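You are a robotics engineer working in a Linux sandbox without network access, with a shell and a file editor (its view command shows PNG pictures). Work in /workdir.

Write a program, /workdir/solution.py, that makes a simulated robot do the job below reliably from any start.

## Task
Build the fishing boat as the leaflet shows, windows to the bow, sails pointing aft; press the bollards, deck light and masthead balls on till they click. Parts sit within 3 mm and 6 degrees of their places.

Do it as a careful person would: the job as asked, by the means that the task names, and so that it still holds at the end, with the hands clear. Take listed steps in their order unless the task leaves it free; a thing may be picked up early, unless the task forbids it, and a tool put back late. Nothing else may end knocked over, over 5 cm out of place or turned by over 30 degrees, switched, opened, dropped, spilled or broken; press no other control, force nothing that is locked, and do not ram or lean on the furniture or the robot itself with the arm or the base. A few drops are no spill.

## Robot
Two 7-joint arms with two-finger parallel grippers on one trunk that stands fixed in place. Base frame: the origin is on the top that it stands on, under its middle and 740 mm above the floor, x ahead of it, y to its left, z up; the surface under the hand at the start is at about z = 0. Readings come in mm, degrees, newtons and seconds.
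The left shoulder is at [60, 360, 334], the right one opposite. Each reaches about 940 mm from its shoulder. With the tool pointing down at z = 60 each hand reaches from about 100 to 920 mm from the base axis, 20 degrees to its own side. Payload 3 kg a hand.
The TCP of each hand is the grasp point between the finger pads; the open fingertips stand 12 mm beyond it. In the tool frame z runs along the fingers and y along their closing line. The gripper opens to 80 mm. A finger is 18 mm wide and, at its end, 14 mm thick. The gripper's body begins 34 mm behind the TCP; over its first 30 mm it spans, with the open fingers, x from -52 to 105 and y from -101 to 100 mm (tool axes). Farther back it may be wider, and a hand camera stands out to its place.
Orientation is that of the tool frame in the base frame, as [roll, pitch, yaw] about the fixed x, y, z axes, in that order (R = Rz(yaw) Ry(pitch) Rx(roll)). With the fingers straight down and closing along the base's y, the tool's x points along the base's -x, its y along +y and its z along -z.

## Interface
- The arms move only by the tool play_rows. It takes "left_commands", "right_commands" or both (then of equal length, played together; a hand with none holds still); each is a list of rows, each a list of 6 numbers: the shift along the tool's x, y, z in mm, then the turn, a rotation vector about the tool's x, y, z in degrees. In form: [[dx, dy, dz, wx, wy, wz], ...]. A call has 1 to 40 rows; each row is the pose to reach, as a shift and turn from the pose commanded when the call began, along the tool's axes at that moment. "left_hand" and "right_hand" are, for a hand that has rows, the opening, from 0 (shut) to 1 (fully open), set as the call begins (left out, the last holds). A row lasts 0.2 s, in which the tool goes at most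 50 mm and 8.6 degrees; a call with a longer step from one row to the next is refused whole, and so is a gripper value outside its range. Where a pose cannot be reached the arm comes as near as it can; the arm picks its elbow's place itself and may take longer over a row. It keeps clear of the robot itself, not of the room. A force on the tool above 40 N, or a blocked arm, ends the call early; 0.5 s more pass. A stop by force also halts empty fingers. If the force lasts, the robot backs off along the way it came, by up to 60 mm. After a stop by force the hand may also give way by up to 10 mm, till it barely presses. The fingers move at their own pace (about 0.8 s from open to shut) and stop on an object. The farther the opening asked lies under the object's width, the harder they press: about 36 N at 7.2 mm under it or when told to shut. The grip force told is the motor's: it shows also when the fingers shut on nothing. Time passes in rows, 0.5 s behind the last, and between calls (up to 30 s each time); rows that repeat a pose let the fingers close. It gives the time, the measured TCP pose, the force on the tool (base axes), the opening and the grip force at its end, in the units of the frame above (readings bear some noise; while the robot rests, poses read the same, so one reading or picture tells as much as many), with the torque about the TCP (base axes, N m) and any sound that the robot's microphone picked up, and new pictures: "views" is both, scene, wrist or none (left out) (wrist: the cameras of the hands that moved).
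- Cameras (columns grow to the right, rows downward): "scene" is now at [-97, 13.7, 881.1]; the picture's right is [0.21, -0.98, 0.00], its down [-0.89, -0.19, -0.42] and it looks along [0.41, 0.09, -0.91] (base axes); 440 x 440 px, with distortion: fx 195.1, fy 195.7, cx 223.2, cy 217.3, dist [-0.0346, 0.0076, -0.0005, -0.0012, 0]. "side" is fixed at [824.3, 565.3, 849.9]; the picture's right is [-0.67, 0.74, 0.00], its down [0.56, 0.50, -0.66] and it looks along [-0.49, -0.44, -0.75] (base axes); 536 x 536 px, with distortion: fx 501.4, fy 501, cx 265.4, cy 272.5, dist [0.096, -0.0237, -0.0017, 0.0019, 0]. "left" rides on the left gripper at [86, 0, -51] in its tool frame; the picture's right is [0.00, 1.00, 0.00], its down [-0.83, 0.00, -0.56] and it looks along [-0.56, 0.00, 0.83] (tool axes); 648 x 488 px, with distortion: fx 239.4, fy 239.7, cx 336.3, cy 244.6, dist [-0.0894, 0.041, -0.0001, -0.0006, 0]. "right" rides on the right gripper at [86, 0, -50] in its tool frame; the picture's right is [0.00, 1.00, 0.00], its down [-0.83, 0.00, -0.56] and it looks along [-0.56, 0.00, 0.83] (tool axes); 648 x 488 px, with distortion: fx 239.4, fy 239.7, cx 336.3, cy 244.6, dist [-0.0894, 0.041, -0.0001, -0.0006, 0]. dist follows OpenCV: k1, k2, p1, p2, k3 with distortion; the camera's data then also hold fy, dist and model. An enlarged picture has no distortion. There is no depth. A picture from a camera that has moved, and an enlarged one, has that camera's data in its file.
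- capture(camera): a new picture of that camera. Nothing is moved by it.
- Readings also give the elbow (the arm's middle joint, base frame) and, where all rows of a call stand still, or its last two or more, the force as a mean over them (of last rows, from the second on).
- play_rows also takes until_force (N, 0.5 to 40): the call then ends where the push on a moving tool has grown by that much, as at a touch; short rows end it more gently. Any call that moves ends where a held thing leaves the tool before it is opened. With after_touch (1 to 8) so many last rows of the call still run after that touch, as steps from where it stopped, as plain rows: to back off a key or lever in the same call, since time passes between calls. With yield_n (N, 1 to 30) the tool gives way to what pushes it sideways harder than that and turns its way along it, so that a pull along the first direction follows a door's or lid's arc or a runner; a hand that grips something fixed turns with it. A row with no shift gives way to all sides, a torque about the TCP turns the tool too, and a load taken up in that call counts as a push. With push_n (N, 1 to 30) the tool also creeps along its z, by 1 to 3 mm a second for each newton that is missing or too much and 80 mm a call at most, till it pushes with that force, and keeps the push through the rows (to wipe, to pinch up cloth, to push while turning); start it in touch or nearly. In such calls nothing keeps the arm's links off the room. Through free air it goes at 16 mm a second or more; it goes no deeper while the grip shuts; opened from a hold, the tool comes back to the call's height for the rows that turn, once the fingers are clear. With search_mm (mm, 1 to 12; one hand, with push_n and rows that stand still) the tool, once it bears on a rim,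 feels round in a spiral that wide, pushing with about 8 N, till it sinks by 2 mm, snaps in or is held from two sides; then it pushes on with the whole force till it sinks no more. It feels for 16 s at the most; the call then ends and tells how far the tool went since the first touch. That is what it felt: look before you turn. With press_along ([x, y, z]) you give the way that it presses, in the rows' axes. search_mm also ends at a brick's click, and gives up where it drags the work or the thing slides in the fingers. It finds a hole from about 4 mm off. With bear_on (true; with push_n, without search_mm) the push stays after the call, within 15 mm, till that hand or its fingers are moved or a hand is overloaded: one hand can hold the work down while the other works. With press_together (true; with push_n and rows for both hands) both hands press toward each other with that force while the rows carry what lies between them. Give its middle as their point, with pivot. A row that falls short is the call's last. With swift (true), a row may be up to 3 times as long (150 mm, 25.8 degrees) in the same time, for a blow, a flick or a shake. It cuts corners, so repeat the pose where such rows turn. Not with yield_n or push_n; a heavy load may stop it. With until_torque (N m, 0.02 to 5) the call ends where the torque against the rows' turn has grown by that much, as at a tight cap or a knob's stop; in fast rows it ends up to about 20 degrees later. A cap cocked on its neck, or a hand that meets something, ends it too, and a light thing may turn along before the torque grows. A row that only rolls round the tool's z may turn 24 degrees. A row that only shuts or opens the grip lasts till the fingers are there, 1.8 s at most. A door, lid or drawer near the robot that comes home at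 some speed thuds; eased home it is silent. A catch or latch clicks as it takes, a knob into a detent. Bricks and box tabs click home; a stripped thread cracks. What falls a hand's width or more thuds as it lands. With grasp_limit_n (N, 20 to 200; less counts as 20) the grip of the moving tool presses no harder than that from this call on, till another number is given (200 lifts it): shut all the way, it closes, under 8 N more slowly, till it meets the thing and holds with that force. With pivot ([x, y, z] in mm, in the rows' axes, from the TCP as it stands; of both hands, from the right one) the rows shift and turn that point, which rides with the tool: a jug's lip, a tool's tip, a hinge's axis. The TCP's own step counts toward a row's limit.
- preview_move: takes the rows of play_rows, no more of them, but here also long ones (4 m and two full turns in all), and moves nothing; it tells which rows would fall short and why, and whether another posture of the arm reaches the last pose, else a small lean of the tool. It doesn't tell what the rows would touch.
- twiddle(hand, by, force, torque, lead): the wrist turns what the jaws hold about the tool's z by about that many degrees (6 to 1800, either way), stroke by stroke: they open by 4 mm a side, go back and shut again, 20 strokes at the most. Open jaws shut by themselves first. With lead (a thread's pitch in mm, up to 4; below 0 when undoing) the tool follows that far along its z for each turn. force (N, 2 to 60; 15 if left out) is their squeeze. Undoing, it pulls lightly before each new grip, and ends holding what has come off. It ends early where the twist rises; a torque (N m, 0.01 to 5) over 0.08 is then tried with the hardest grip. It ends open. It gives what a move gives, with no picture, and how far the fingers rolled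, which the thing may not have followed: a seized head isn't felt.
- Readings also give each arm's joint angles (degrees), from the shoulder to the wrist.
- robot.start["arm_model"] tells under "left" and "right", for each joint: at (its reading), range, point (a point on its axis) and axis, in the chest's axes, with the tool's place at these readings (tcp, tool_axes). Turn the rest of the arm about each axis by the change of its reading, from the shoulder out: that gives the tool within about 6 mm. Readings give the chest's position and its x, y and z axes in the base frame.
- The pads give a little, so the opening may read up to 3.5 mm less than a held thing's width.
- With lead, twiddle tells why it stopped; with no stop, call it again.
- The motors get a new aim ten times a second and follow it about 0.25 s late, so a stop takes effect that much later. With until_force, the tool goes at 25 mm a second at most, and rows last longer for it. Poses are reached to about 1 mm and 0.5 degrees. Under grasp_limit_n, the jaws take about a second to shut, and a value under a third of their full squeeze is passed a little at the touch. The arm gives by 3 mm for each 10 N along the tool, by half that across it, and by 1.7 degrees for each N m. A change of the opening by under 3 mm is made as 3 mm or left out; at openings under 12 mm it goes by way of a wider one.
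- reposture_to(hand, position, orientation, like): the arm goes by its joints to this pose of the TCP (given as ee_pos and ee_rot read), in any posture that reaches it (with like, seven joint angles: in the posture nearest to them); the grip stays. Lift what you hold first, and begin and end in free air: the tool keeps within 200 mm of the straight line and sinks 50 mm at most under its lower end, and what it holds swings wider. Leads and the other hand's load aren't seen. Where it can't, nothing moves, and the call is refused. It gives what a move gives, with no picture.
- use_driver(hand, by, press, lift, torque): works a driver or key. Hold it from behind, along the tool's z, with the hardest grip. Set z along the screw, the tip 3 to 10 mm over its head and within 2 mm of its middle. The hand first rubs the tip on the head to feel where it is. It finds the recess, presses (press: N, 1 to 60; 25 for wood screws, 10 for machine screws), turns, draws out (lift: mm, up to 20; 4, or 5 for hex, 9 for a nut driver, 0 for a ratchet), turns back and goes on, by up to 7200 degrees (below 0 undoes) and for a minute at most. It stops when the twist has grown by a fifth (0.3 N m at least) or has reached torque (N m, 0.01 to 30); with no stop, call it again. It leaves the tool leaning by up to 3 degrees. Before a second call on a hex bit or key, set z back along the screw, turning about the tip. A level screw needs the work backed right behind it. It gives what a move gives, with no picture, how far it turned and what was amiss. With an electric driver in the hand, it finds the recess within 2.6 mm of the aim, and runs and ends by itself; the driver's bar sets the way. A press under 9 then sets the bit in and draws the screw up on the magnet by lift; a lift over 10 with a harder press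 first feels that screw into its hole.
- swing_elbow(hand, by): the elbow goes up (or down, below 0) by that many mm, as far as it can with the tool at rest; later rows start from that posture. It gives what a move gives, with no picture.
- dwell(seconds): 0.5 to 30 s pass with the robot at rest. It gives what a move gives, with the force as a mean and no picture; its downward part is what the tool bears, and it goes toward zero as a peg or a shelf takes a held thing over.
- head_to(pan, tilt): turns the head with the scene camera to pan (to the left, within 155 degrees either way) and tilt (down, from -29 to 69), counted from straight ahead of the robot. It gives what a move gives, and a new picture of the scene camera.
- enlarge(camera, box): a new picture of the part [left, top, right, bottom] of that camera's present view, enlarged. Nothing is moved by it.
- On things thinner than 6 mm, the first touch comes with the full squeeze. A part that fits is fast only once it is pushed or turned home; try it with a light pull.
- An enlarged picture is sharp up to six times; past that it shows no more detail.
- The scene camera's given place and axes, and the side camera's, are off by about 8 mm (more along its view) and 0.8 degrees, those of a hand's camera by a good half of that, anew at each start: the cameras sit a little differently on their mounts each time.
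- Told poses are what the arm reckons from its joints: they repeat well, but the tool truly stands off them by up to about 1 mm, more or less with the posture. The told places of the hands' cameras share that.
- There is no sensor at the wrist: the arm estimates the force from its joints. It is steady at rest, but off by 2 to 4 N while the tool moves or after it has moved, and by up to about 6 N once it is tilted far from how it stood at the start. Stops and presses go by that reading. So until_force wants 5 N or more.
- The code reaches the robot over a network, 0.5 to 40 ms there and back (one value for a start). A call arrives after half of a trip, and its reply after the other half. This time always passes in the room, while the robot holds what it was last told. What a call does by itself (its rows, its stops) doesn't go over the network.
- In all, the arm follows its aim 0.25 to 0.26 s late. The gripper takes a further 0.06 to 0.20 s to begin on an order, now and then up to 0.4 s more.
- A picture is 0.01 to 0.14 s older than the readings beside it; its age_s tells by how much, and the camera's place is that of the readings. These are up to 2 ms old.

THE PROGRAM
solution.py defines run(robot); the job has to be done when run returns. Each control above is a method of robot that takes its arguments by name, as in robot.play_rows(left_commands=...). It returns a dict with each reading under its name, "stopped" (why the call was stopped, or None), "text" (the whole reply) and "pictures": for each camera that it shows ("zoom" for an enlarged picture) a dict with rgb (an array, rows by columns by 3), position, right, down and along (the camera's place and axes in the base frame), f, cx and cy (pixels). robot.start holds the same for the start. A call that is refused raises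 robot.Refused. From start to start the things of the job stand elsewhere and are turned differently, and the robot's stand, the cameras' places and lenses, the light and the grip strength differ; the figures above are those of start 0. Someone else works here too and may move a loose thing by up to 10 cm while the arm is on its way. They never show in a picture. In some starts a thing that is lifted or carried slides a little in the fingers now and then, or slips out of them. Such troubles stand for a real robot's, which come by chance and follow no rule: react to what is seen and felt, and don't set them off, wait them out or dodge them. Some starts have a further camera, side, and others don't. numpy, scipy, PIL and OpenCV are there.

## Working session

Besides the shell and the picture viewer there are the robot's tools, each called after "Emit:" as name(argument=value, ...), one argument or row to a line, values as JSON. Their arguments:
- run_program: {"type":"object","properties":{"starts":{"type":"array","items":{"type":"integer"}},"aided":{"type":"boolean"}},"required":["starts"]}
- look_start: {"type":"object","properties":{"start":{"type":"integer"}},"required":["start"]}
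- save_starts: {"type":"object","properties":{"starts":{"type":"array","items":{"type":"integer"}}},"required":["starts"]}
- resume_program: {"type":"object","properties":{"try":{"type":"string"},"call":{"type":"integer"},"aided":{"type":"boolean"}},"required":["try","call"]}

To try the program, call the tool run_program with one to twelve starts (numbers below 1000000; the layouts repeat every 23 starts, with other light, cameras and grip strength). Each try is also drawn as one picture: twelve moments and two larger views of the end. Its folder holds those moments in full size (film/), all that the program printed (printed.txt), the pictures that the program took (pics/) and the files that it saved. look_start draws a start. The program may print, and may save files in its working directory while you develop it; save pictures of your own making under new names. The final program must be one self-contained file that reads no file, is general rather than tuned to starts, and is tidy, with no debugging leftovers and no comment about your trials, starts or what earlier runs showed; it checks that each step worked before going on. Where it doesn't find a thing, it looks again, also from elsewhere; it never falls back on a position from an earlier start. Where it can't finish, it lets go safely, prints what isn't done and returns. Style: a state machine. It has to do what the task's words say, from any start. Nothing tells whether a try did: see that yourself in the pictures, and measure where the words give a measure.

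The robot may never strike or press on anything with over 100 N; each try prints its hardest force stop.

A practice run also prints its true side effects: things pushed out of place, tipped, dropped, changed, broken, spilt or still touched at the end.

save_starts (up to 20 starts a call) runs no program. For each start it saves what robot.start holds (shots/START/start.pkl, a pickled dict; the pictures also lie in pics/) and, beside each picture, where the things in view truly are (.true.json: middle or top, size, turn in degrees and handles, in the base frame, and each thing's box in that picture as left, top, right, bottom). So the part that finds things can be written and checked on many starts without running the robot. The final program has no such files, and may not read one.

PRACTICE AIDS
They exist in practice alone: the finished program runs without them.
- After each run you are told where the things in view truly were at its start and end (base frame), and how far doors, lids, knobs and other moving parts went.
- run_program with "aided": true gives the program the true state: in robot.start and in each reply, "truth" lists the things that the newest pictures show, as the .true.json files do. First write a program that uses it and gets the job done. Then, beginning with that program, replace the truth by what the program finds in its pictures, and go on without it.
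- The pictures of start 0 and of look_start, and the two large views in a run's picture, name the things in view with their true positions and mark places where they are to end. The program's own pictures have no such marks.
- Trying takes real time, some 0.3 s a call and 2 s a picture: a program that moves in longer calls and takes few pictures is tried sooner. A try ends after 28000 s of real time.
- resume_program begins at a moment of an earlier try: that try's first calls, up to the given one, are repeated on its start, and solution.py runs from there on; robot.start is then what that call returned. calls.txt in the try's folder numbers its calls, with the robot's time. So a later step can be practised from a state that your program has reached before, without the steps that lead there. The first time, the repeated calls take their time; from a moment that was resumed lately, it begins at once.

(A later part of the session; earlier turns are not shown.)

```bash
cd /workdir && python3 - <<'E'
import sys; sys.path.insert(0,'dev')
from ed import *
J='j_builder.py'
sub(J,"""        self.transfer = None        # the plan for the part in work
        self.hand = None            # the hand that carries it out
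""","""        self.part = None            # the part in work
        self.transfer = None        # the plan for it
        self.hand = self.uncalibrated[0]        # the hand that carries it out
""")
sub(J,"""    @property
    def part(self):
        return self.transfer.part

""","")
sub(J,"""        if self.hand and self.hand.load:
            self.transfer.place = None""","""        if self.hand.load:
            self.transfer.place = None""")
sub(J,"""        if self.world.parts[self.step].parent is self.world.hull and not self.rejected:
""","""        self.part = self.world.parts[self.step]
        if self.part.parent is self.world.hull and not self.rejected:
""")
sub(J,"""        self.hand = self.hands[self.transfer.pick.arm]
""","""        self.part, self.hand = self.transfer.part, self.hands[self.transfer.pick.arm]
""")
sub(J,"""            except (Trouble, ArithmeticError, LookupError, ValueError) as trouble:
""","""            except Exception as trouble:        # whatever it is, the hands have to get clear
""")
sub(J,"""        with contextlib.suppress(Trouble):
            self.recover()
            if self.hand and self.hand.load:""","""        with contextlib.suppress(Exception):
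            self.recover()
            if self.hand.load:""")
sub(J,"""            with contextlib.suppress(Trouble):
                self.park(hand)""","""            with contextlib.suppress(Exception):
                self.park(hand)""")
sub(J,"""        self.attempts, self.put_off, self.rejected = Counter(), set(), False
""","""        self.attempts, self.put_off, self.rejected, self.hand.clicked = Counter(), set(), False, False
""")
E
python3 build.py dev/tail.py dev/opt.py; python3 dev/lint.py; awk 'length>120{print FILENAME": "FNR}' src/*.py; bash dev/seg.sh 44_205 142 200 'identify|BLOCK|next_t' | cut -c1-120 | head -20; python3 dev/f1.py 43 44 | cut -c1-220
```

```text
unused top []
[142] BLOCKED a part slipped in the right hand
[143] next_target: [ 290. -100. 0.] missing ['orange sail']
[147] identify: [319.3 -26.1 74. ] r47 STRANGER
[147] next_target: [280. -50. 0.] missing ['orange sail']
[151] identify: [386.7 -0.1 12. ] r70
[152] identify: [324.9 -21.3 74. ] r65 STRANGER
[152] next_target: [ 280. -150. 0.] missing ['orange sail']
[155] identify: [ 375.2 -106. 12. ] r58 STRANGER
[156] identify: [ 82.5 261.9 12. ] r4 STRANGER
[157] identify: [385.4 213.4 24. ] r10 STRANGER
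[157] next_target: [310. -10. 0.] missing ['orange sail']
[161] identify: [454.8 344.8 24. ] r6 STRANGER
[161] next_target: [240. -80. 0.] missing ['orange sail']
[165] identify: [ 368.5 -136.9 12. ] r27 STRANGER
[166] identify: [409.3 -74.7 12. ] r13 STRANGER
[166] next_target: [290. 50. 0.] missing ['orange sail']
[171] identify: [379. -84.7 12. ] r15
[172] identify: [448.3 352.5 24. ] r7 STRANGER
[176] identify: [366.9 -54.1 12. ] r23 STRANGER
[177] next_target: [ 300. -100. 0.] missing ['orange sail']
43_189 501 41 N push_home deck light play_rows {'right_commands': (1, [0.4, -0.0, 1.4])} stopped in row 1 (
43_191 1018 48 N approach white sail reposture_to {'hand': 'right'} stopped (right han
43_195 891 40 N take orange sail play_rows {'left_commands': (1, [0.0, 0.0, 0.0]), 'left_hand': 0.0} stopped in row 1 (
43_199 772 51 N take orange sail play_rows {'left_commands': (1, [0.0, 0.0, 0.0]), 'left_hand': 0.0} stopped in row 1 (
43_203 160 61 N press starboard bollard play_rows {'right_commands': (1, [0.0, 0.3, 1.4])} stopped in row 1 (
44_203 270 40 N take white sail play_rows {'right_commands': (1, [0.0, 0.0, 0.0]), 'right_hand': 0.0} stopped in row 1 (
44_203 286 40 N take white sail play_rows {'right_commands': (1, [0.0, 0.0, 0.0]), 'right_hand': 0.0} stopped in row 1 (
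```

```bash
cd /workdir && cat > dev/q5.py <<'E'
# anomalies per step, for parts that had not slipped
import re,glob,sys,collections
res=collections.defaultdict(list); N=0
for d in sorted(glob.glob('/workdir/runs/0[3-9]*_start*')):
    n=int(d.split('/')[-1][:3])
    if n not in map(int,sys.argv[1:]): continue
    try: L=open(d+'/log.txt').read().split('\n')
    except: continue
    N+=1; r=d.split('/')[-1].replace('_start','_').lstrip('0'); slipped=set(); st=cur=None; c=collections.defaultdict(list)
    for l in L:
        m=re.search(r'\[(\d+)\] == (\w+) (.*) t=',l)
        if m:
            prev,pc=st,cur; st,cur=m[2],m[3]
            if cur in slipped: continue
            if st=='lift_off' and 'light' not in cur: c['lift_off '+cur.split()[-1]].append(m[1])
            if st=='push_home' and not re.search('light|ball|bollard',cur): c['push '+cur.split()[-1]].append(m[1])
            if prev=='check' and st in('plan','search') and cur==pc: c['rejected '+cur.split()[-1]].append(m[1])
            if prev in('aim','carry') and st=='plan': c['slid '+cur.split()[-1]].append(m[1])
        m=re.search(r'\[(\d+)\] (BLOCKED|EXC) (.*)',l)
        if m:
            if 'slipped' in l: slipped.add(cur)
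            elif cur not in slipped: c[re.sub('left|right','',m[3])[:42]].append(m[1])
    for k,v in c.items(): res[k].append(f'{r}:{v[0]}'+(f'x{len(v)}' if len(v)>1 else ''))
print(N,'runs')
for k in sorted(res): print(k,len(res[k]),' '.join(res[k][:16]))
E
python3 dev/q5.py 36 37 38 43
```

```text
46 runs
a part is nowhere to be seen 3 36_96:655 38_161:98 43_191:291
lift_off drum 1 37_153:93
lift_off mast 1 36_116:461x2
lift_off roof 1 38_174:410
lift_off sail 2 38_163:714 43_199:864
lift_off wheelhouse 1 43_199:434
no way to bring the green side lamp to its 3 36_3:496x4 38_164:493x4 43_187:497x4
push lamp 1 43_199:599
push load 1 37_157:176
rejected ball 1 43_191:1273
rejected lamp 1 36_96:554
rejected light 1 43_189:526
rejected sail 5 36_133:697 36_21:609 37_147:592 38_163:660 38_179:681
rejected wheelhouse 3 36_116:291 43_185:301 43_199:405x2
slid deckhouse 1 36_3:226
slid load 1 38_179:210
slid mast 3 36_120:555 36_21:511 37_147:490
slid roof 3 36_125:301 38_171:331 38_174:416
slid sail 1 43_201:625
slid wheelhouse 1 37_155:271
something lies where the part was to be se 1 38_164:215
the fingers didn't get round the part 4 37_146:504 43_185:150x2 43_189:577x4 43_193:69
the grip missed the part 4 36_3:206 38_164:192 43_187:208 43_199:307
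the hull, the rack or the leaflet is not t 1 43_201:48
the part is not where it was 9 36_116:73 36_128:602 36_3:78 36_96:172 37_150:135 38_171:62 38_179:557 43_189:551x7 43_193:134
```

```bash
cd /workdir && for a in "43_185 275 335" "43_199 380 490"; do set -- $a; bash dev/seg.sh $a '== (plan|check|lift_off|push)|BLOCK|measure_fitted|find_again|transfer: [^N]' | cut -c1-125; python3 dev/tt.py $a wheelhouse | cut -c1-600; echo; done
```

```text
[275] find_again: (242.33 -348.27 -0.00 | yaw -27.1 lean 0)
[297] == check wheelhouse t=379 m317
[298] measure_fitted: 1 cover 0.89 share 0.61 off [-0.31, -0.03, -0.18] [0, -0.1, -0.2]
[301] measure_fitted: 2 cover 0.92 share 0.66 off [0.07, -0.04, -0.62] [0.1, 0.1, 179.9]
[301] == plan wheelhouse t=382 m317
[301] transfer: right cost 6.5 (pick 2.7 place 3.8) w46/58 grip [ 0 0. 32.] tilt 0 slant 0/0 q [ 48. -1. 7. 142. 0 38. -35.] 
[305] find_again: (329.25 23.80 87.02 | yaw -90.5 lean 0.1)
[328] == check wheelhouse t=420 m317
[329] measure_fitted: 1 cover 0.95 share 0.61 off [0, -0.12, -0.36] [0, 0, -0.3]
[329] == plan cabin roof t=420 m317
[329] transfer: right cost 7.4 (pick 6.4 place 1.0) w58/70 grip [0 0 14.] tilt 0 slant 0/0 q [ 8. 37. 66. 140. -60. 40. -133.
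[333] find_again: (130.15 91.71 0.00 | yaw 75.6 lean 0)
43_185 282 wheelhou [364, -72, 201] y-112 t2 | 283 wheelhou [329, 25, 238] y-90 t0 | 284 wheelhou [329, 26, 178] y-90 t1 | 288 wheelhou [329, 23, 156] y-90 t0 | 294 wheelhou [330, 24, 148] y-90 t0 | 295 wheelhou [329, 24, 105] y-90 t0 | 312 wheelhou [326, 21, 215] y-89 t32 | 313 wheelhou [330, 17, 234] y-91 t40 | 314 wheelhou [330, 19, 178] y-10 t23 | 315 wheelhou [329, 25, 175] y70 t4 | 316 wheelhou [330, 24, 178] y89 t0 | 320 wheelhou [329, 25, 155] y90 t0 | 322 wheelhou [329, 26, 149] y90 t0 | 326 wheelhou [329, 25, 105] y90 t0

[380] == check smokestack t=532 m326
[381] measure_fitted: 1 cover 0.95 share 0.66 off [0.08, 0.28, 0.16] [-0.2, 0.1, 0]
[381] == plan wheelhouse t=532 m326
[381] transfer: left cost 9.6 (pick 7.5 place 2.1) w46/58 grip [ 9. 0 31.9] tilt 15 slant 15/15 q [ 72. 24. -3. 120. 21. 44. 
[385] find_again: (225.00 -165.51 -0.00 | yaw -6.1 lean 0)
[401] == check wheelhouse t=560 m326
[402] measure_fitted: 1 cover 0.81 share 0.73 off [-0.23, 0.01, -0.1] [0.3, -0.1, -179.9]
[405] measure_fitted: 2 cover 0.81 share 0.73 off [-0.29, 0.03, 0.02] [0.3, 0, -180]
[405] == plan wheelhouse t=563 m326
[405] transfer: right cost 5.3 (pick 2.5 place 2.2) w46/58 grip [0 0 32.] tilt 0 slant 0/0 q [ 69. 6. -5. 134. 1. 40. -4.] ->
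[412] find_again: (284.92 100.14 87.50 | yaw 67.0 lean 0.3)
[434] == lift_off wheelhouse t=598 m326
[443] == check wheelhouse t=611 m326
[444] measure_fitted: 1 cover 0.93 share 0.76 off [0.47, 0.18, 0.19] [-0.5, -0.1, -180]
[447] measure_fitted: 2 cover 0.93 share 0.77 off [0.75, 0.15, -0.17] [-0.5, -0.1, -180]
[447] == plan wheelhouse t=620 m326
[447] transfer: right cost 4.8 (pick 2.6 place 2.2) w46/58 grip [ 0 0. 32.] tilt 0 slant 0/0 q [ 69. 6. -5. 134. 1. 40. -4.] 
[451] find_again: (284.59 99.63 87.28 | yaw 67.3 lean 0.1)
[467] == check wheelhouse t=652 m326
[468] measure_fitted: 1 cover 0.94 share 0.70 off [0.04, 0.09, -0.14] [0, 0.1, 0.4]
[468] == plan cabin roof t=652 m326
[468] transfer: right cost 11.0 (pick 9.5 place 1.4) w58/70 grip [0 0 14.] tilt 0 slant 0/0 q [ -50. 14. 51. 153. 149. -21. -
[475] find_again: (314.79 -393.45 0.00 | yaw 174.7 lean 0)
43_199 380 wheelhou [225, -166, 16] y-6 t0 | 391 wheelhou [225, -165, 92] y-6 t0 | 392 wheelhou [284, 101, 178] y-113 t0 | 396 wheelhou [285, 101, 156] y-113 t1 | 398 wheelhou [285, 101, 148] y-113 t1 | 399 wheelhou [285, 101, 105] y-113 t1 | 426 wheelhou [285, 102, 144] y68 t0
```

```bash
cd /workdir && grep -n "^def facing" -A26 src/*.py | cut -d- -f3- ; grep -n "def faced" -A12 src/i_scout.py; python3 dev/n18.py 43_199:402 43_199:405 43_199:468 43_185:275 43_185:298 43_185:301
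```

```text
src/i_scout.py:60:def facing(views, kind, pose):
    """Above 0 where the pictures show a part's tokens as in that pose, below 0 where they show it end for end."""
    vote, ways = 0.0, ((pose, 1), (kind.flipped(pose), -1))
    for view, (middle, normal), (placed, way) in itertools.product(views, kind.tokens, ways):
        points = carry(placed, middle + np.cross(normal, grid(*[(-1.3, 1.3)] * 3)))
        frontal = max(unit(view.eye - points[0]) @ placed[:3, :3] @ normal - 0.15, 0)
        walled = view.sample(view.mask(kind.colours[0]), points)
        vote += way * frontal * np.mean(view.shows(points, view.screens, 1) * (1 - 2 * walled))
    return vote


def leaning(view, kind, pose):
    """How a part stands in the play of its socket, or of what carries it; it stands about at that pose."""
    turns = grid(span(2, 1), span(2, 1), span(4 * kind.swivels, 2))
    shifts = grid(span(2.5, 0.5), span(2.5, 0.5), [0.0])
    away = np.hypot(np.linalg.norm(turns * [1, 1, 0.4], axis=1)[:, None], np.linalg.norm(shifts, axis=1))
    poses = [pose @ frame(rotation=spin(turn)) for turn in turns]
    return search(view, kind.shape, poses, shifts, 1 / (1 + 0.03 * away))


def either_way(view, sighting, lying):
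    """Fits a small round part by its edges alone, and both ways round if it lies; the better Sighting."""
    shape, middle = sighting.kind.shape, carry(sighting.pose, sighting.kind.shape.middle)
    found = []
    for yaws in (span(87, 6), span(87, 6) + 180) if lying else ([0],):
        poses = [frame(middle, yaw) @ frame(-middle) @ sighting.pose for yaw in yaws]
        pose = search(view, shape, poses, grid(span(6, 0.4), span(6, 0.4), [0.0]))
352:    def faced(self, views, part, pose):
353-        """The pose, turned end for end if the part's tokens say so; in doubt, the way that it was known to stand."""
354-        kind, ends = part.kind, 2 * (part.kind.flip == UPENDED)
355-        if not kind.flip or (ends and kind not in self.tumbled):
356-            return pose
357-        known = 0 if part.pose is None else 0.1 * round(pose[:3, ends] @ part.pose[:3, ends])
358-        return kind.flipped(pose) if facing(views, kind, pose) + known < 0 else pose
359-
360-    def identify(self, hand, point, radius):
361-        """Looks closely at a spot, and notes the part that lies there; tells whether there was one."""
362-        view, floor = hand.look(point, 1.1 * radius + 12), round(point[2] - SPOT_HEIGHT)
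363-        view.screens = self.world.screens([*self.loose(hand), *self.world.clutter])
364-        around = point + grid(span(radius + 2, 1), span(radius + 2, 1), [0.0])
```

View /workdir/v/a.png

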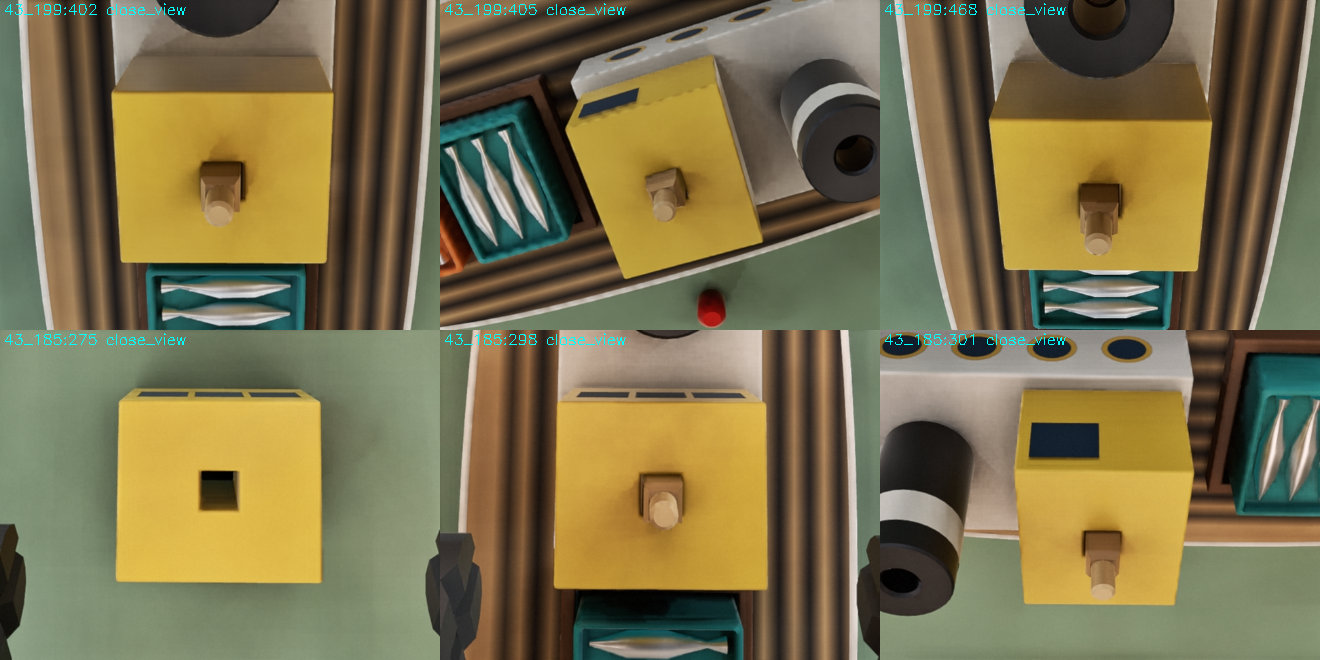

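```bash
cd /workdir && grep -n "COLOURS" -A22 src/c_vision.py | sed -n 1,30p | cut -c1-150; grep -n "def mask" -A22 src/c_vision.py; grep -n "def identify" -A24 src/i_scout.py; sed -n 31,60p dev/ev.py
```

```text
49:    def mask(self, *colours):
50-        """Which pixels have one of these colours."""
51-        hue, saturation, brightness = self._hsv[..., 0], self._hsv[..., 1], np.minimum(self._hsv[..., 2], 1)
52-        for colour in set(colours) - set(self._masks):
53-            self._masks[colour] = np.any([
54-                ((hue - first) % 360 <= (last - first) % 360) & (saturation >= pale) & (saturation <= rich)
55-                & (brightness >= dark) & (brightness <= light)
56-                for first, last, pale, rich, dark, light in PALETTE[colour]], 0)
57-        return np.any([self._masks[colour] for colour in colours], 0)
58-
59-    @property
60-    def eye(self):
61-        return self.pose[:3, 3]
62-
63-    def pixels(self, points):
64-        """Pixels of points given in the camera's axes."""
65-        flat = points[..., :2] / np.maximum(points[..., 2:], 1e-3)
66-        return flat * self._bulge(flat) * self.focal + self.centre
67-
68-    def _bulge(self, flat):
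69-        r2 = np.minimum(np.sum(flat ** 2, -1, keepdims=True), 5.0)
70-        return 1 + r2 * (self.dist[0] + r2 * (self.dist[1] + r2 * self.dist[4]))
71-
360:    def identify(self, hand, point, radius):
361-        """Looks closely at a spot, and notes the part that lies there; tells whether there was one."""
362-        view, floor = hand.look(point, 1.1 * radius + 12), round(point[2] - SPOT_HEIGHT)
363-        view.screens = self.world.screens([*self.loose(hand), *self.world.clutter])
364-        around = point + grid(span(radius + 2, 1), span(radius + 2, 1), [0.0])
365-        around = around[view.shows(around, self.world.screens(self.world.clutter))]
366-        kinds = [step.kind for step in self.missing()] if floor else [part.kind for part in self.loose(hand)]
367-        sightings = [examine(view, kind, point, 6 + max(0.4 * kind.shape.radius, radius - 0.7 * kind.shape.radius),
368-                             self.rests(kind), floor, kind in self.tumbled)
369-                     for kind in dict.fromkeys(kinds) if view.sample(view.mask(kind.colours[0]), around).sum() > 25]
370-        best = max(sightings, key=lambda sighting: sighting.score, default=None)
371-        if best is None or not best.credible or (best.share < 0.45 if floor else ringed(view, best) < 0.6):
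372-            return False
373-        if best.kind is MAST and best.share < 0.6:      # one long edge will match almost anything
374-            return False
375-
376-        def doubt(part):
377-            """It is the part known to lie there, else a missing one, else the nearest, which has been moved."""
378-            return 12 if part.pose is None else gap(part.pose, best.pose)
379-
380-        part = min((part for part in self.loose(hand) if part.kind is best.kind), key=doubt)
381-        if doubt(part) < 140:
382-            part.put(self.faced([view], part, best.pose))
383-        return doubt(part) < 140
384-
    return b,h,v
def truth_at(run,call):
    c=[c for c in calls_of(run) if c[0]<=call and isinstance(c[3],dict) and c[3].get('truth')]; return c[-1][3]['truth']
def crop(v,shape,poses,S=300,label='',grow=.62):
    px=v.project(carry(poses[0],shape.corners)); c=(px.min(0)+px.max(0))/2; r=np.ptp(px,axis=0).max()*grow; sc=min(S/2/r,6)
    im=draw(v,[(shape,p) for p in poses],sc)
    im=cv2.getRectSubPix(im,(S,S),tuple((c*sc).tolist())); cv2.putText(im,label,(3,14),0,.45,(255,255,0),1); return im
def sheet(ims,cols,path='/workdir/v/a.png'):
    ims=list(ims)
    while len(ims)%cols: ims.append(0*ims[0])
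    cv2.imwrite(path,np.vstack([np.hstack(ims[i:i+cols]) for i in range(0,len(ims),cols)]))
```

```bash
cd /workdir && grep -n "^PALETTE" -A18 src/c_vision.py | cut -c1-130; cat > dev/n30.py <<'E'
# HSV of wheelhouse wall/window token points, by truth
exec(open('/workdir/dev/ev.py').read())
out=[]
for run in runs(*A):
    for e in looks(run):
        cal=e['caller']
        if not(('close_view' in cal and e.get('part')=='wheelhouse' and e['state'] in('approach','check','take')) or 'identify' in cal and e['call']<70): continue
        ts=[t for c in calls_of(run) if c[0]<=e['call'] and isinstance(c[3],dict) for t in c[3].get('truth') or [] if t['name']=='wheelhouse']
        t=ts[-1]
        if t['tilt']>5: continue
        if 'identify' in cal:
            p=next(c for c in calls_of(run) if c[0]==e['call'])[3]['pictures']['zoom']; d=np.array(t['centre'])-p['position']
            if unit(d)@p['along']<0.99: continue
        b,h,v=stage(e); pose=frame(np.array(t['centre'])-16*UP,t['yaw'])
        if not v.shows(carry(pose,WHEELHOUSE.shape.corners)).all(): continue
        v.screens=b.world.screens([b.by['wheelhouse'],*b.world.clutter])
        pose=search(v,WHEELHOUSE.shape,[pose],grid(span(5,.5),span(5,.5),[0.])); pose,sh=refine([v],WHEELHOUSE.shape,pose,(1,1,.5,.1,.1,2))
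        rows=[]
        for (middle,normal),(placed,way) in itertools.product(WHEELHOUSE.tokens,((pose,1),(WHEELHOUSE.flipped(pose),-1))):
            pts=carry(placed,middle+np.cross(normal,grid(*[(-1.3,1.3)]*3))); fr=unit(v.eye-pts[0])@placed[:3,:3]@normal
            if fr>0.03:
                px=v.project(pts).round().astype(int); hsv=v._hsv[px[:,1],px[:,0]]
                rows.append(dict(way=way,fr=fr,hsv=hsv,shows=v.shows(pts,v.screens,1),gold=v.sample(v.mask('gold'),pts),black=v.sample(v.mask('black'),pts)))
        out.append(dict(run=run,call=e['call'],state=e['state'],by=cal[-2],rows=rows,vote=facing([v],WHEELHOUSE,pose),share=sh))
pickle.dump(out,open('/workdir/dev/wh.pkl','wb')); _print(len(out))
E
timeout 550 python3 dev/n30.py 43 44
```

```text
6:PALETTE = {
7-    "table": [(58, 142, 0.08, 0.37, 0.12, 0.8)],
8-    "red": [(345, 11, 0.45, 1, 0.12, 1)],
9-    "orange": [(11, 23, 0.55, 1, 0.12, 1), (11, 29, 0.72, 1, 0.12, 1), (11, 29, 0.55, 1, 0.8, 1)],
10-    "gold": [(31, 60, 0.5, 1, 0.1, 1)],
11-    "wood": [(12, 50, 0.25, 1, 0.08, 1)],
12-    "pine": [(29.5, 52, 0.22, 1, 0.08, 1)],
13-    "moss": [(106, 145, 0.3, 1, 0.06, 0.55)],
14-    "green": [(112, 145, 0.42, 1, 0.1, 1)],
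15-    "teal": [(150, 195, 0.35, 1, 0.06, 1)],
16-    "blue": [(200, 250, 0.4, 1, 0.08, 1)],
17-    "white": [(160, 58, 0, 0.36, 0.3, 1), (0, 359.9, 0, 0.08, 0.3, 1)],
18-    "black": [(0, 359.9, 0, 1, 0, 0.11), (160, 58, 0, 0.3, 0, 0.38), (0, 359.9, 0, 0.1, 0, 0.38)],
19-}
20-
21-
22-class View:
23-    """One picture with its camera. `told` is the camera's pose as reported, `pose` as calibrated."""
24-
70
```

```bash
cd /workdir && ls && ls bak | tail -5 && cp -r src bak/src_24 && wc -l src/*.py && cat dev/opt.py && sed -n 1,130p src/i_scout.py
```

```text
bak
build.py
dev
mont.py
pics
runs
shots
solution.py
src
start0
v
src_5
src_6
src_7
src_8
src_9
   104 src/a_geometry.py
   151 src/b_shapes.py
   256 src/c_vision.py
   220 src/d_kit.py
   173 src/e_arm.py
   261 src/f_world.py
   465 src/g_plan.py
   237 src/h_hand.py
    21 src/head.py
   600 src/i_scout.py
   584 src/j_builder.py
  3072 total
ATTEMPTS=16
OPT['only']=['fore mast','aft mast','mast collar','orange sail','white sail']
OPT['drops']=[['orange sail'],['white sail']]
OPT['lift']=0.2
OPT['seed']=3

# ---------------------------------------------------------------- finding things

ON_TABLE = (3, 3, 0, 0, 0, 4)       # how freely a fit may move a thing that rests on the table
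SPOT_HEIGHT = 12.0                  # how high over its floor the middle of an unknown part is taken to be
RAKE = 1.4                          # about how many degrees a mast leans aft under its sail


@dataclass
class Sighting:
    """A pose found in a picture, with how well the colours (cover) and the edges (share) agree."""

    kind: Kind
    pose: np.ndarray
    cover: float
    share: float

    @property
    def score(self):
        return self.cover + self.share

    @property
    def credible(self):
        return self.cover > 0.4 and self.share > 0.3 and self.score > 0.95


def settle(view, kind, matches, tries=3):
    """Fits the edges for the best few colour matches that differ in their turn; the best Sighting."""
    sightings, taken = [], []
    for cover, pose in matches:
        if cover < max(0.25, matches[0][0] - 0.2) or len(taken) == tries:
            break
        if all(np.linalg.norm(spin_of(inverse(other) @ pose)) > 25 for other in taken):
            taken.append(pose)
            upright_round = not kind.period and lean_of(pose) % 180 < 1
            spread = np.multiply(ON_TABLE, [1, 1, 1, 1, 1, not upright_round])
            pose, share = refine([view], kind.shape, pose, spread, about=kind.shape.middle)
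            sightings.append(Sighting(kind, pose, cover, share))
    return max(sightings, key=lambda sighting: sighting.score, default=Sighting(kind, matches[0][1], 0.0, 0.0))


def ringed(view, sighting):
    """How much of what the picture shows close round a sighting is bare table."""
    shape, middle = sighting.kind.shape, carry(sighting.pose, sighting.kind.shape.middle)
    rim = view.ground(view.project(carry(sighting.pose, shape.corners)), middle[2]) - middle
    ways = circle(1, 0, count=48)
    ring = middle + ways * ((rim @ ways.T).max(0)[:, None] + 3)
    ring = ring[view.shows(ring, view.screens, 3)]
    return (view.sample(view.mask("table"), ring).sum() + 1) / (len(ring) + 2)


def coverage(views, kind, pose):
    """How much of what the pictures would show of a part in that pose has its colours."""
    points, coloured = carry(pose, kind.shape.surface(2.5)), []
    for view in views:
        coloured += list(view.sample(view.mask(*kind.colours), points[view.shows(points, view.screens, 0.5)]))
    return sum(coloured) / (len(coloured) + 5)


def facing(views, kind, pose):
    """Above 0 where the pictures show a part's tokens as in that pose, below 0 where they show it end for end."""
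    vote, ways = 0.0, ((pose, 1), (kind.flipped(pose), -1))
    for view, (middle, normal), (placed, way) in itertools.product(views, kind.tokens, ways):
        points = carry(placed, middle + np.cross(normal, grid(*[(-1.3, 1.3)] * 3)))
        frontal = max(unit(view.eye - points[0]) @ placed[:3, :3] @ normal - 0.15, 0)
        walled = view.sample(view.mask(kind.colours[0]), points)
        vote += way * frontal * np.mean(view.shows(points, view.screens, 1) * (1 - 2 * walled))
    return vote


def leaning(view, kind, pose):
    """How a part stands in the play of its socket, or of what carries it; it stands about at that pose."""
    turns = grid(span(2, 1), span(2, 1), span(4 * kind.swivels, 2))
    shifts = grid(span(2.5, 0.5), span(2.5, 0.5), [0.0])
    away = np.hypot(np.linalg.norm(turns * [1, 1, 0.4], axis=1)[:, None], np.linalg.norm(shifts, axis=1))
    poses = [pose @ frame(rotation=spin(turn)) for turn in turns]
    return search(view, kind.shape, poses, shifts, 1 / (1 + 0.03 * away))


def either_way(view, sighting, lying):
    """Fits a small round part by its edges alone, and both ways round if it lies; the better Sighting."""
    shape, middle = sighting.kind.shape, carry(sighting.pose, sighting.kind.shape.middle)
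    found = []
    for yaws in (span(87, 6), span(87, 6) + 180) if lying else ([0],):
        poses = [frame(middle, yaw) @ frame(-middle) @ sighting.pose for yaw in yaws]
        pose = search(view, shape, poses, grid(span(6, 0.4), span(6, 0.4), [0.0]))
        pose, share = refine([view], shape, pose, (3, 3, 0, 0, 0, 4 * lying), (5, 3, 2, 2), shape.middle)
        found.append(Sighting(sighting.kind, pose, sighting.cover, share))
    return max(found, key=lambda way: way.share * edge_count(view, shape, way.pose) ** 0.25)


def propped(view, sighting, floor):
    """Fits a part that may lean on something, given a Sighting of it as if it lay flat on the floor."""
    kind, shape = sighting.kind, sighting.kind.shape
    pixel, poses, found = view.project(carry(sighting.pose, shape.middle)), [], []
    for turn in grid(span(36, 12), span(36, 12), span(24, 12)):
        turned = frame(rotation=spin(turn) @ sighting.pose[:3, :3]) @ frame(-shape.middle)
        poses.append(shifted(turned, view.ground(pixel, floor - carry(turned, shape.corners)[:, 2].min())))
    matches = sweep(view, shape, kind.colours, poses, 8)[:20]
    for cover, pose in matches + [(cover, kind.flipped(pose)) for cover, pose in matches if kind.tokens]:
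        pose, share = refine([view], shape, pose, (4, 4, 3, 8, 8, 8), (16, 11, 8, 5, 3, 2, 2), shape.middle)
        if carry(pose, shape.corners)[:, 2].min() > floor - 5:
            found.append(Sighting(kind, pose, cover, share))
    return max(found, key=lambda way: way.score, default=sighting)


def examine(view, kind, point, reach, rests, floor=0.0, tumbled=False):
    """The best Sighting of a part that lies on that floor in one of the rests, its middle seen about at the point."""
    best, pixel, sightings = None, view.project(point), []
    blends = floor > 0 and "wood" in kind.colours       # on the boat or the rack, only its main colour stands out
    for rest, period in rests:
        at = [*view.ground(pixel, floor + carry(rest, kind.shape.middle)[2])[:2], floor]
        poses = [frame(at, yaw) @ rest for yaw in np.arange(0, period or 1, 6 if kind.shape.radius < 55 else 3)]
        matches = sweep(view, kind.shape, kind.colours[:1] if blends else kind.colours, poses, reach)
        sighting = settle(view, kind, [(cover * (1 + blends), pose) for cover, pose in matches], 4)
        if not kind.period and kind.shape.radius < 20 and sighting.cover > 0.4:
            sighting = either_way(view, sighting, period > 0)
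        sightings.append(sighting)
        if best is None or sighting.score > best.score + 0.12:
            best = sighting
        if best.score > 1.7:
            break
    for sighting in sorted(sightings, key=lambda flat: -flat.cover) if tumbled else ():
        if best.share < 0.6 and sighting.cover > max(0.55, best.cover - 0.2):
            sighting = propped(view, sighting, floor)
            best = sighting if sighting.share > max(0.55, best.share + 0.15) else best
    return best


class Scout:
```

```bash
cd /workdir && cat dev/n30.py && df -h . | tail -1
```

```text
# HSV of wheelhouse wall/window token points, by truth
exec(open('/workdir/dev/ev.py').read())
out=[]
for run in runs(*A):
    for e in looks(run):
        cal=e['caller']
        if not(('close_view' in cal and e.get('part')=='wheelhouse' and e['state'] in('approach','check','take')) or 'identify' in cal and e['call']<70): continue
        ts=[t for c in calls_of(run) if c[0]<=e['call'] and isinstance(c[3],dict) for t in c[3].get('truth') or [] if t['name']=='wheelhouse']
        t=ts[-1]
        if t['tilt']>5: continue
        if 'identify' in cal:
            p=next(c for c in calls_of(run) if c[0]==e['call'])[3]['pictures']['zoom']; d=np.array(t['centre'])-p['position']
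            if unit(d)@p['along']<0.99: continue
        b,h,v=stage(e); pose=frame(np.array(t['centre'])-16*UP,t['yaw'])
        if not v.shows(carry(pose,WHEELHOUSE.shape.corners)).all(): continue
        v.screens=b.world.screens([b.by['wheelhouse'],*b.world.clutter])
        pose=search(v,WHEELHOUSE.shape,[pose],grid(span(5,.5),span(5,.5),[0.])); pose,sh=refine([v],WHEELHOUSE.shape,pose,(1,1,.5,.1,.1,2))
        rows=[]
        for (middle,normal),(placed,way) in itertools.product(WHEELHOUSE.tokens,((pose,1),(WHEELHOUSE.flipped(pose),-1))):
            pts=carry(placed,middle+np.cross(normal,grid(*[(-1.3,1.3)]*3))); fr=unit(v.eye-pts[0])@placed[:3,:3]@normal
            if fr>0.03:
                px=v.project(pts).round().astype(int); hsv=v._hsv[px[:,1],px[:,0]]
                rows.append(dict(way=way,fr=fr,hsv=hsv,shows=v.shows(pts,v.screens,1),gold=v.sample(v.mask('gold'),pts),black=v.sample(v.mask('black'),pts)))
        out.append(dict(run=run,call=e['call'],state=e['state'],by=cal[-2],rows=rows,vote=facing([v],WHEELHOUSE,pose),share=sh))
pickle.dump(out,open('/workdir/dev/wh.pkl','wb')); _print(len(out))
/dev/vda        252G  6.3G   75G   8% /
```

```bash
cd /workdir && sed -n 1,110p src/c_vision.py && grep -n "tokens" src/*.py
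```

```text
# ---------------------------------------------------------------- fitting shapes to pictures

FAINT_EDGE = 0.02
TABLE_GREEN = np.array([108.0, 126.0, 100.0])
# Ranges of hue (degrees), saturation and brightness, in a picture balanced so that the table has the colour above.
PALETTE = {
    "table": [(58, 142, 0.08, 0.37, 0.12, 0.8)],
    "red": [(345, 11, 0.45, 1, 0.12, 1)],
    "orange": [(11, 23, 0.55, 1, 0.12, 1), (11, 29, 0.72, 1, 0.12, 1), (11, 29, 0.55, 1, 0.8, 1)],
    "gold": [(31, 60, 0.5, 1, 0.1, 1)],
    "wood": [(12, 50, 0.25, 1, 0.08, 1)],
    "pine": [(29.5, 52, 0.22, 1, 0.08, 1)],
    "moss": [(106, 145, 0.3, 1, 0.06, 0.55)],
    "green": [(112, 145, 0.42, 1, 0.1, 1)],
    "teal": [(150, 195, 0.35, 1, 0.06, 1)],
    "blue": [(200, 250, 0.4, 1, 0.08, 1)],
    "white": [(160, 58, 0, 0.36, 0.3, 1), (0, 359.9, 0, 0.08, 0.3, 1)],
    "black": [(0, 359.9, 0, 1, 0, 0.11), (160, 58, 0, 0.3, 0, 0.38), (0, 359.9, 0, 0.1, 0, 0.38)],
}


class View:
    """One picture with its camera. `told` is the camera's pose as reported, `pose` as calibrated."""

    def __init__(self, picture, correction=np.eye(4)):
        self.rgb = np.ascontiguousarray(picture["rgb"])
        self.size = np.array(self.rgb.shape[1::-1])
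        axes = np.array([picture["right"], picture["down"], picture["along"]], float).T
        self.told = frame(picture["position"], rotation=Rotation.from_matrix(axes).as_matrix())
        self.pose = self.told @ correction
        self.focal = np.array([picture["f"], picture.get("fy", picture["f"])], float)
        self.centre = np.array([picture["cx"], picture["cy"]], float) - 0.5
        self.dist = np.array(picture.get("dist", np.zeros(5)), float)
        self.robot = []         # (shape, pose) of the robot's own parts, which hide things
        self.screens = []       # the same for the things that may stand in front of a shape being fitted
        self.tool = None        # the pose of the hand that carries the camera
        self.green = TABLE_GREEN
        self._hsv, self._masks, self._tensors = None, {}, {}

    def balance(self, green):
        """Takes the picture's colour cast from the table, whose colour in it is about `green`."""
        some = self.rgb[::3, ::3].reshape(-1, 3)
        alike = some[np.ptp(np.log((some + 1.0) / green), axis=1) < 0.1]
        self.green = np.median(alike, 0) if len(alike) > 0.1 * len(some) else green
        even = cv2.GaussianBlur(self.rgb, (0, 0), 0.7) * (TABLE_GREEN / self.green / 255)
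        self._hsv, self._masks = cv2.cvtColor(even.astype(np.float32), cv2.COLOR_RGB2HSV), {}
        return self

    def mask(self, *colours):
        """Which pixels have one of these colours."""
        hue, saturation, brightness = self._hsv[..., 0], self._hsv[..., 1], np.minimum(self._hsv[..., 2], 1)
        for colour in set(colours) - set(self._masks):
            self._masks[colour] = np.any([
                ((hue - first) % 360 <= (last - first) % 360) & (saturation >= pale) & (saturation <= rich)
                & (brightness >= dark) & (brightness <= light)
                for first, last, pale, rich, dark, light in PALETTE[colour]], 0)
        return np.any([self._masks[colour] for colour in colours], 0)

    @property
    def eye(self):
        return self.pose[:3, 3]

    def pixels(self, points):
        """Pixels of points given in the camera's axes."""
        flat = points[..., :2] / np.maximum(points[..., 2:], 1e-3)
        return flat * self._bulge(flat) * self.focal + self.centre

    def _bulge(self, flat):
        r2 = np.minimum(np.sum(flat ** 2, -1, keepdims=True), 5.0)
        return 1 + r2 * (self.dist[0] + r2 * (self.dist[1] + r2 * self.dist[4]))

    def project(self, points):
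        """Pixels of points given in the base frame."""
        return self.pixels(carry(inverse(self.pose), points))

    def rays(self, pixels):
        """Base-frame directions of pixels."""
        seen = flat = (np.asarray(pixels, float) - self.centre) / self.focal
        for _ in range(8):
            flat = seen / self._bulge(flat)
        return np.concatenate([flat, np.ones_like(flat[..., :1])], -1) @ self.pose[:3, :3].T

    def ground(self, pixels, z=0.0):
        """Where the rays through the pixels come down to the height z; far away where they don't."""
        rays = self.rays(pixels)
        return self.eye + rays * (z - self.eye[2]) / np.minimum(rays[..., 2:], -1e-3)

    def within(self, pixels, border=0):
        return np.all((pixels >= border) & (pixels <= self.size - 1 - border), -1)

    def frames(self, points, border=0):
        """Which base-frame points lie in the picture."""
        return self.within(self.project(points), border) & ((points - self.eye) @ self.pose[:3, 2] > 20)

    def shows(self, points, screens=(), margin=0.0):
        """Which base-frame points lie in the picture, hidden neither by the robot nor by those screens."""
        shown = self.frames(points, 3)
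        shown[shown] = ~screened(self.eye, points[shown], [*self.robot, *screens], margin)
        return shown

    def sample(self, image, points):
        """An image's values at base-frame points; a point outside the picture gets that of the border."""
        pixels = np.clip(self.project(points).round(), 0, self.size - 1).astype(int)
        return image[pixels[..., 1], pixels[..., 0]]

    def contrast(self, pixels, normals, blur):
        """How sharply the colour changes across the given lines, less how much it changes along them."""
        if blur not in self._tensors:
            tones = cv2.GaussianBlur(np.log(self.rgb.astype(np.float32) + 40), (0, 0), blur)
            gx, gy = (cv2.Sobel(tones, cv2.CV_32F, *d, scale=blur / 8) for d in ((1, 0), (0, 1)))
src/d_kit.py:81:    tokens: tuple = ()              # spots of another colour that tell those ends apart: (middle, outward normal)
src/d_kit.py:138:                flip=UPENDED, tokens=[((x, 0, 20), UP) for x in (-9, 0, 9)])
src/d_kit.py:157:                  tokens=(*(((20, y, 20), (1, 0, 0)) for y in (-13.6, 0, 13.6)),
src/d_kit.py:161:            ways=(STANDS, ON_PEGS, LIES, ON_PORT), flip=UPENDED, tokens=[((0, y, 14), UP) for y in (20.5, -20.5)])
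src/d_kit.py:168:            flip=UPENDED, tokens=[(5 * way + 14 * UP, way) for way in circle(1, 0, count=4)])
src/i_scout.py:61:    """Above 0 where the pictures show a part's tokens as in that pose, below 0 where they show it end for end."""
src/i_scout.py:63:    for view, (middle, normal), (placed, way) in itertools.product(views, kind.tokens, ways):
src/i_scout.py:100:    for cover, pose in matches + [(cover, kind.flipped(pose)) for cover, pose in matches if kind.tokens]:
src/i_scout.py:353:        """The pose, turned end for end if the part's tokens say so; in doubt, the way that it was known to stand."""
src/j_builder.py:513:            plain = sighting.credible and (not kind.tokens or facing(views, kind, part.pose) > 0.3)
```

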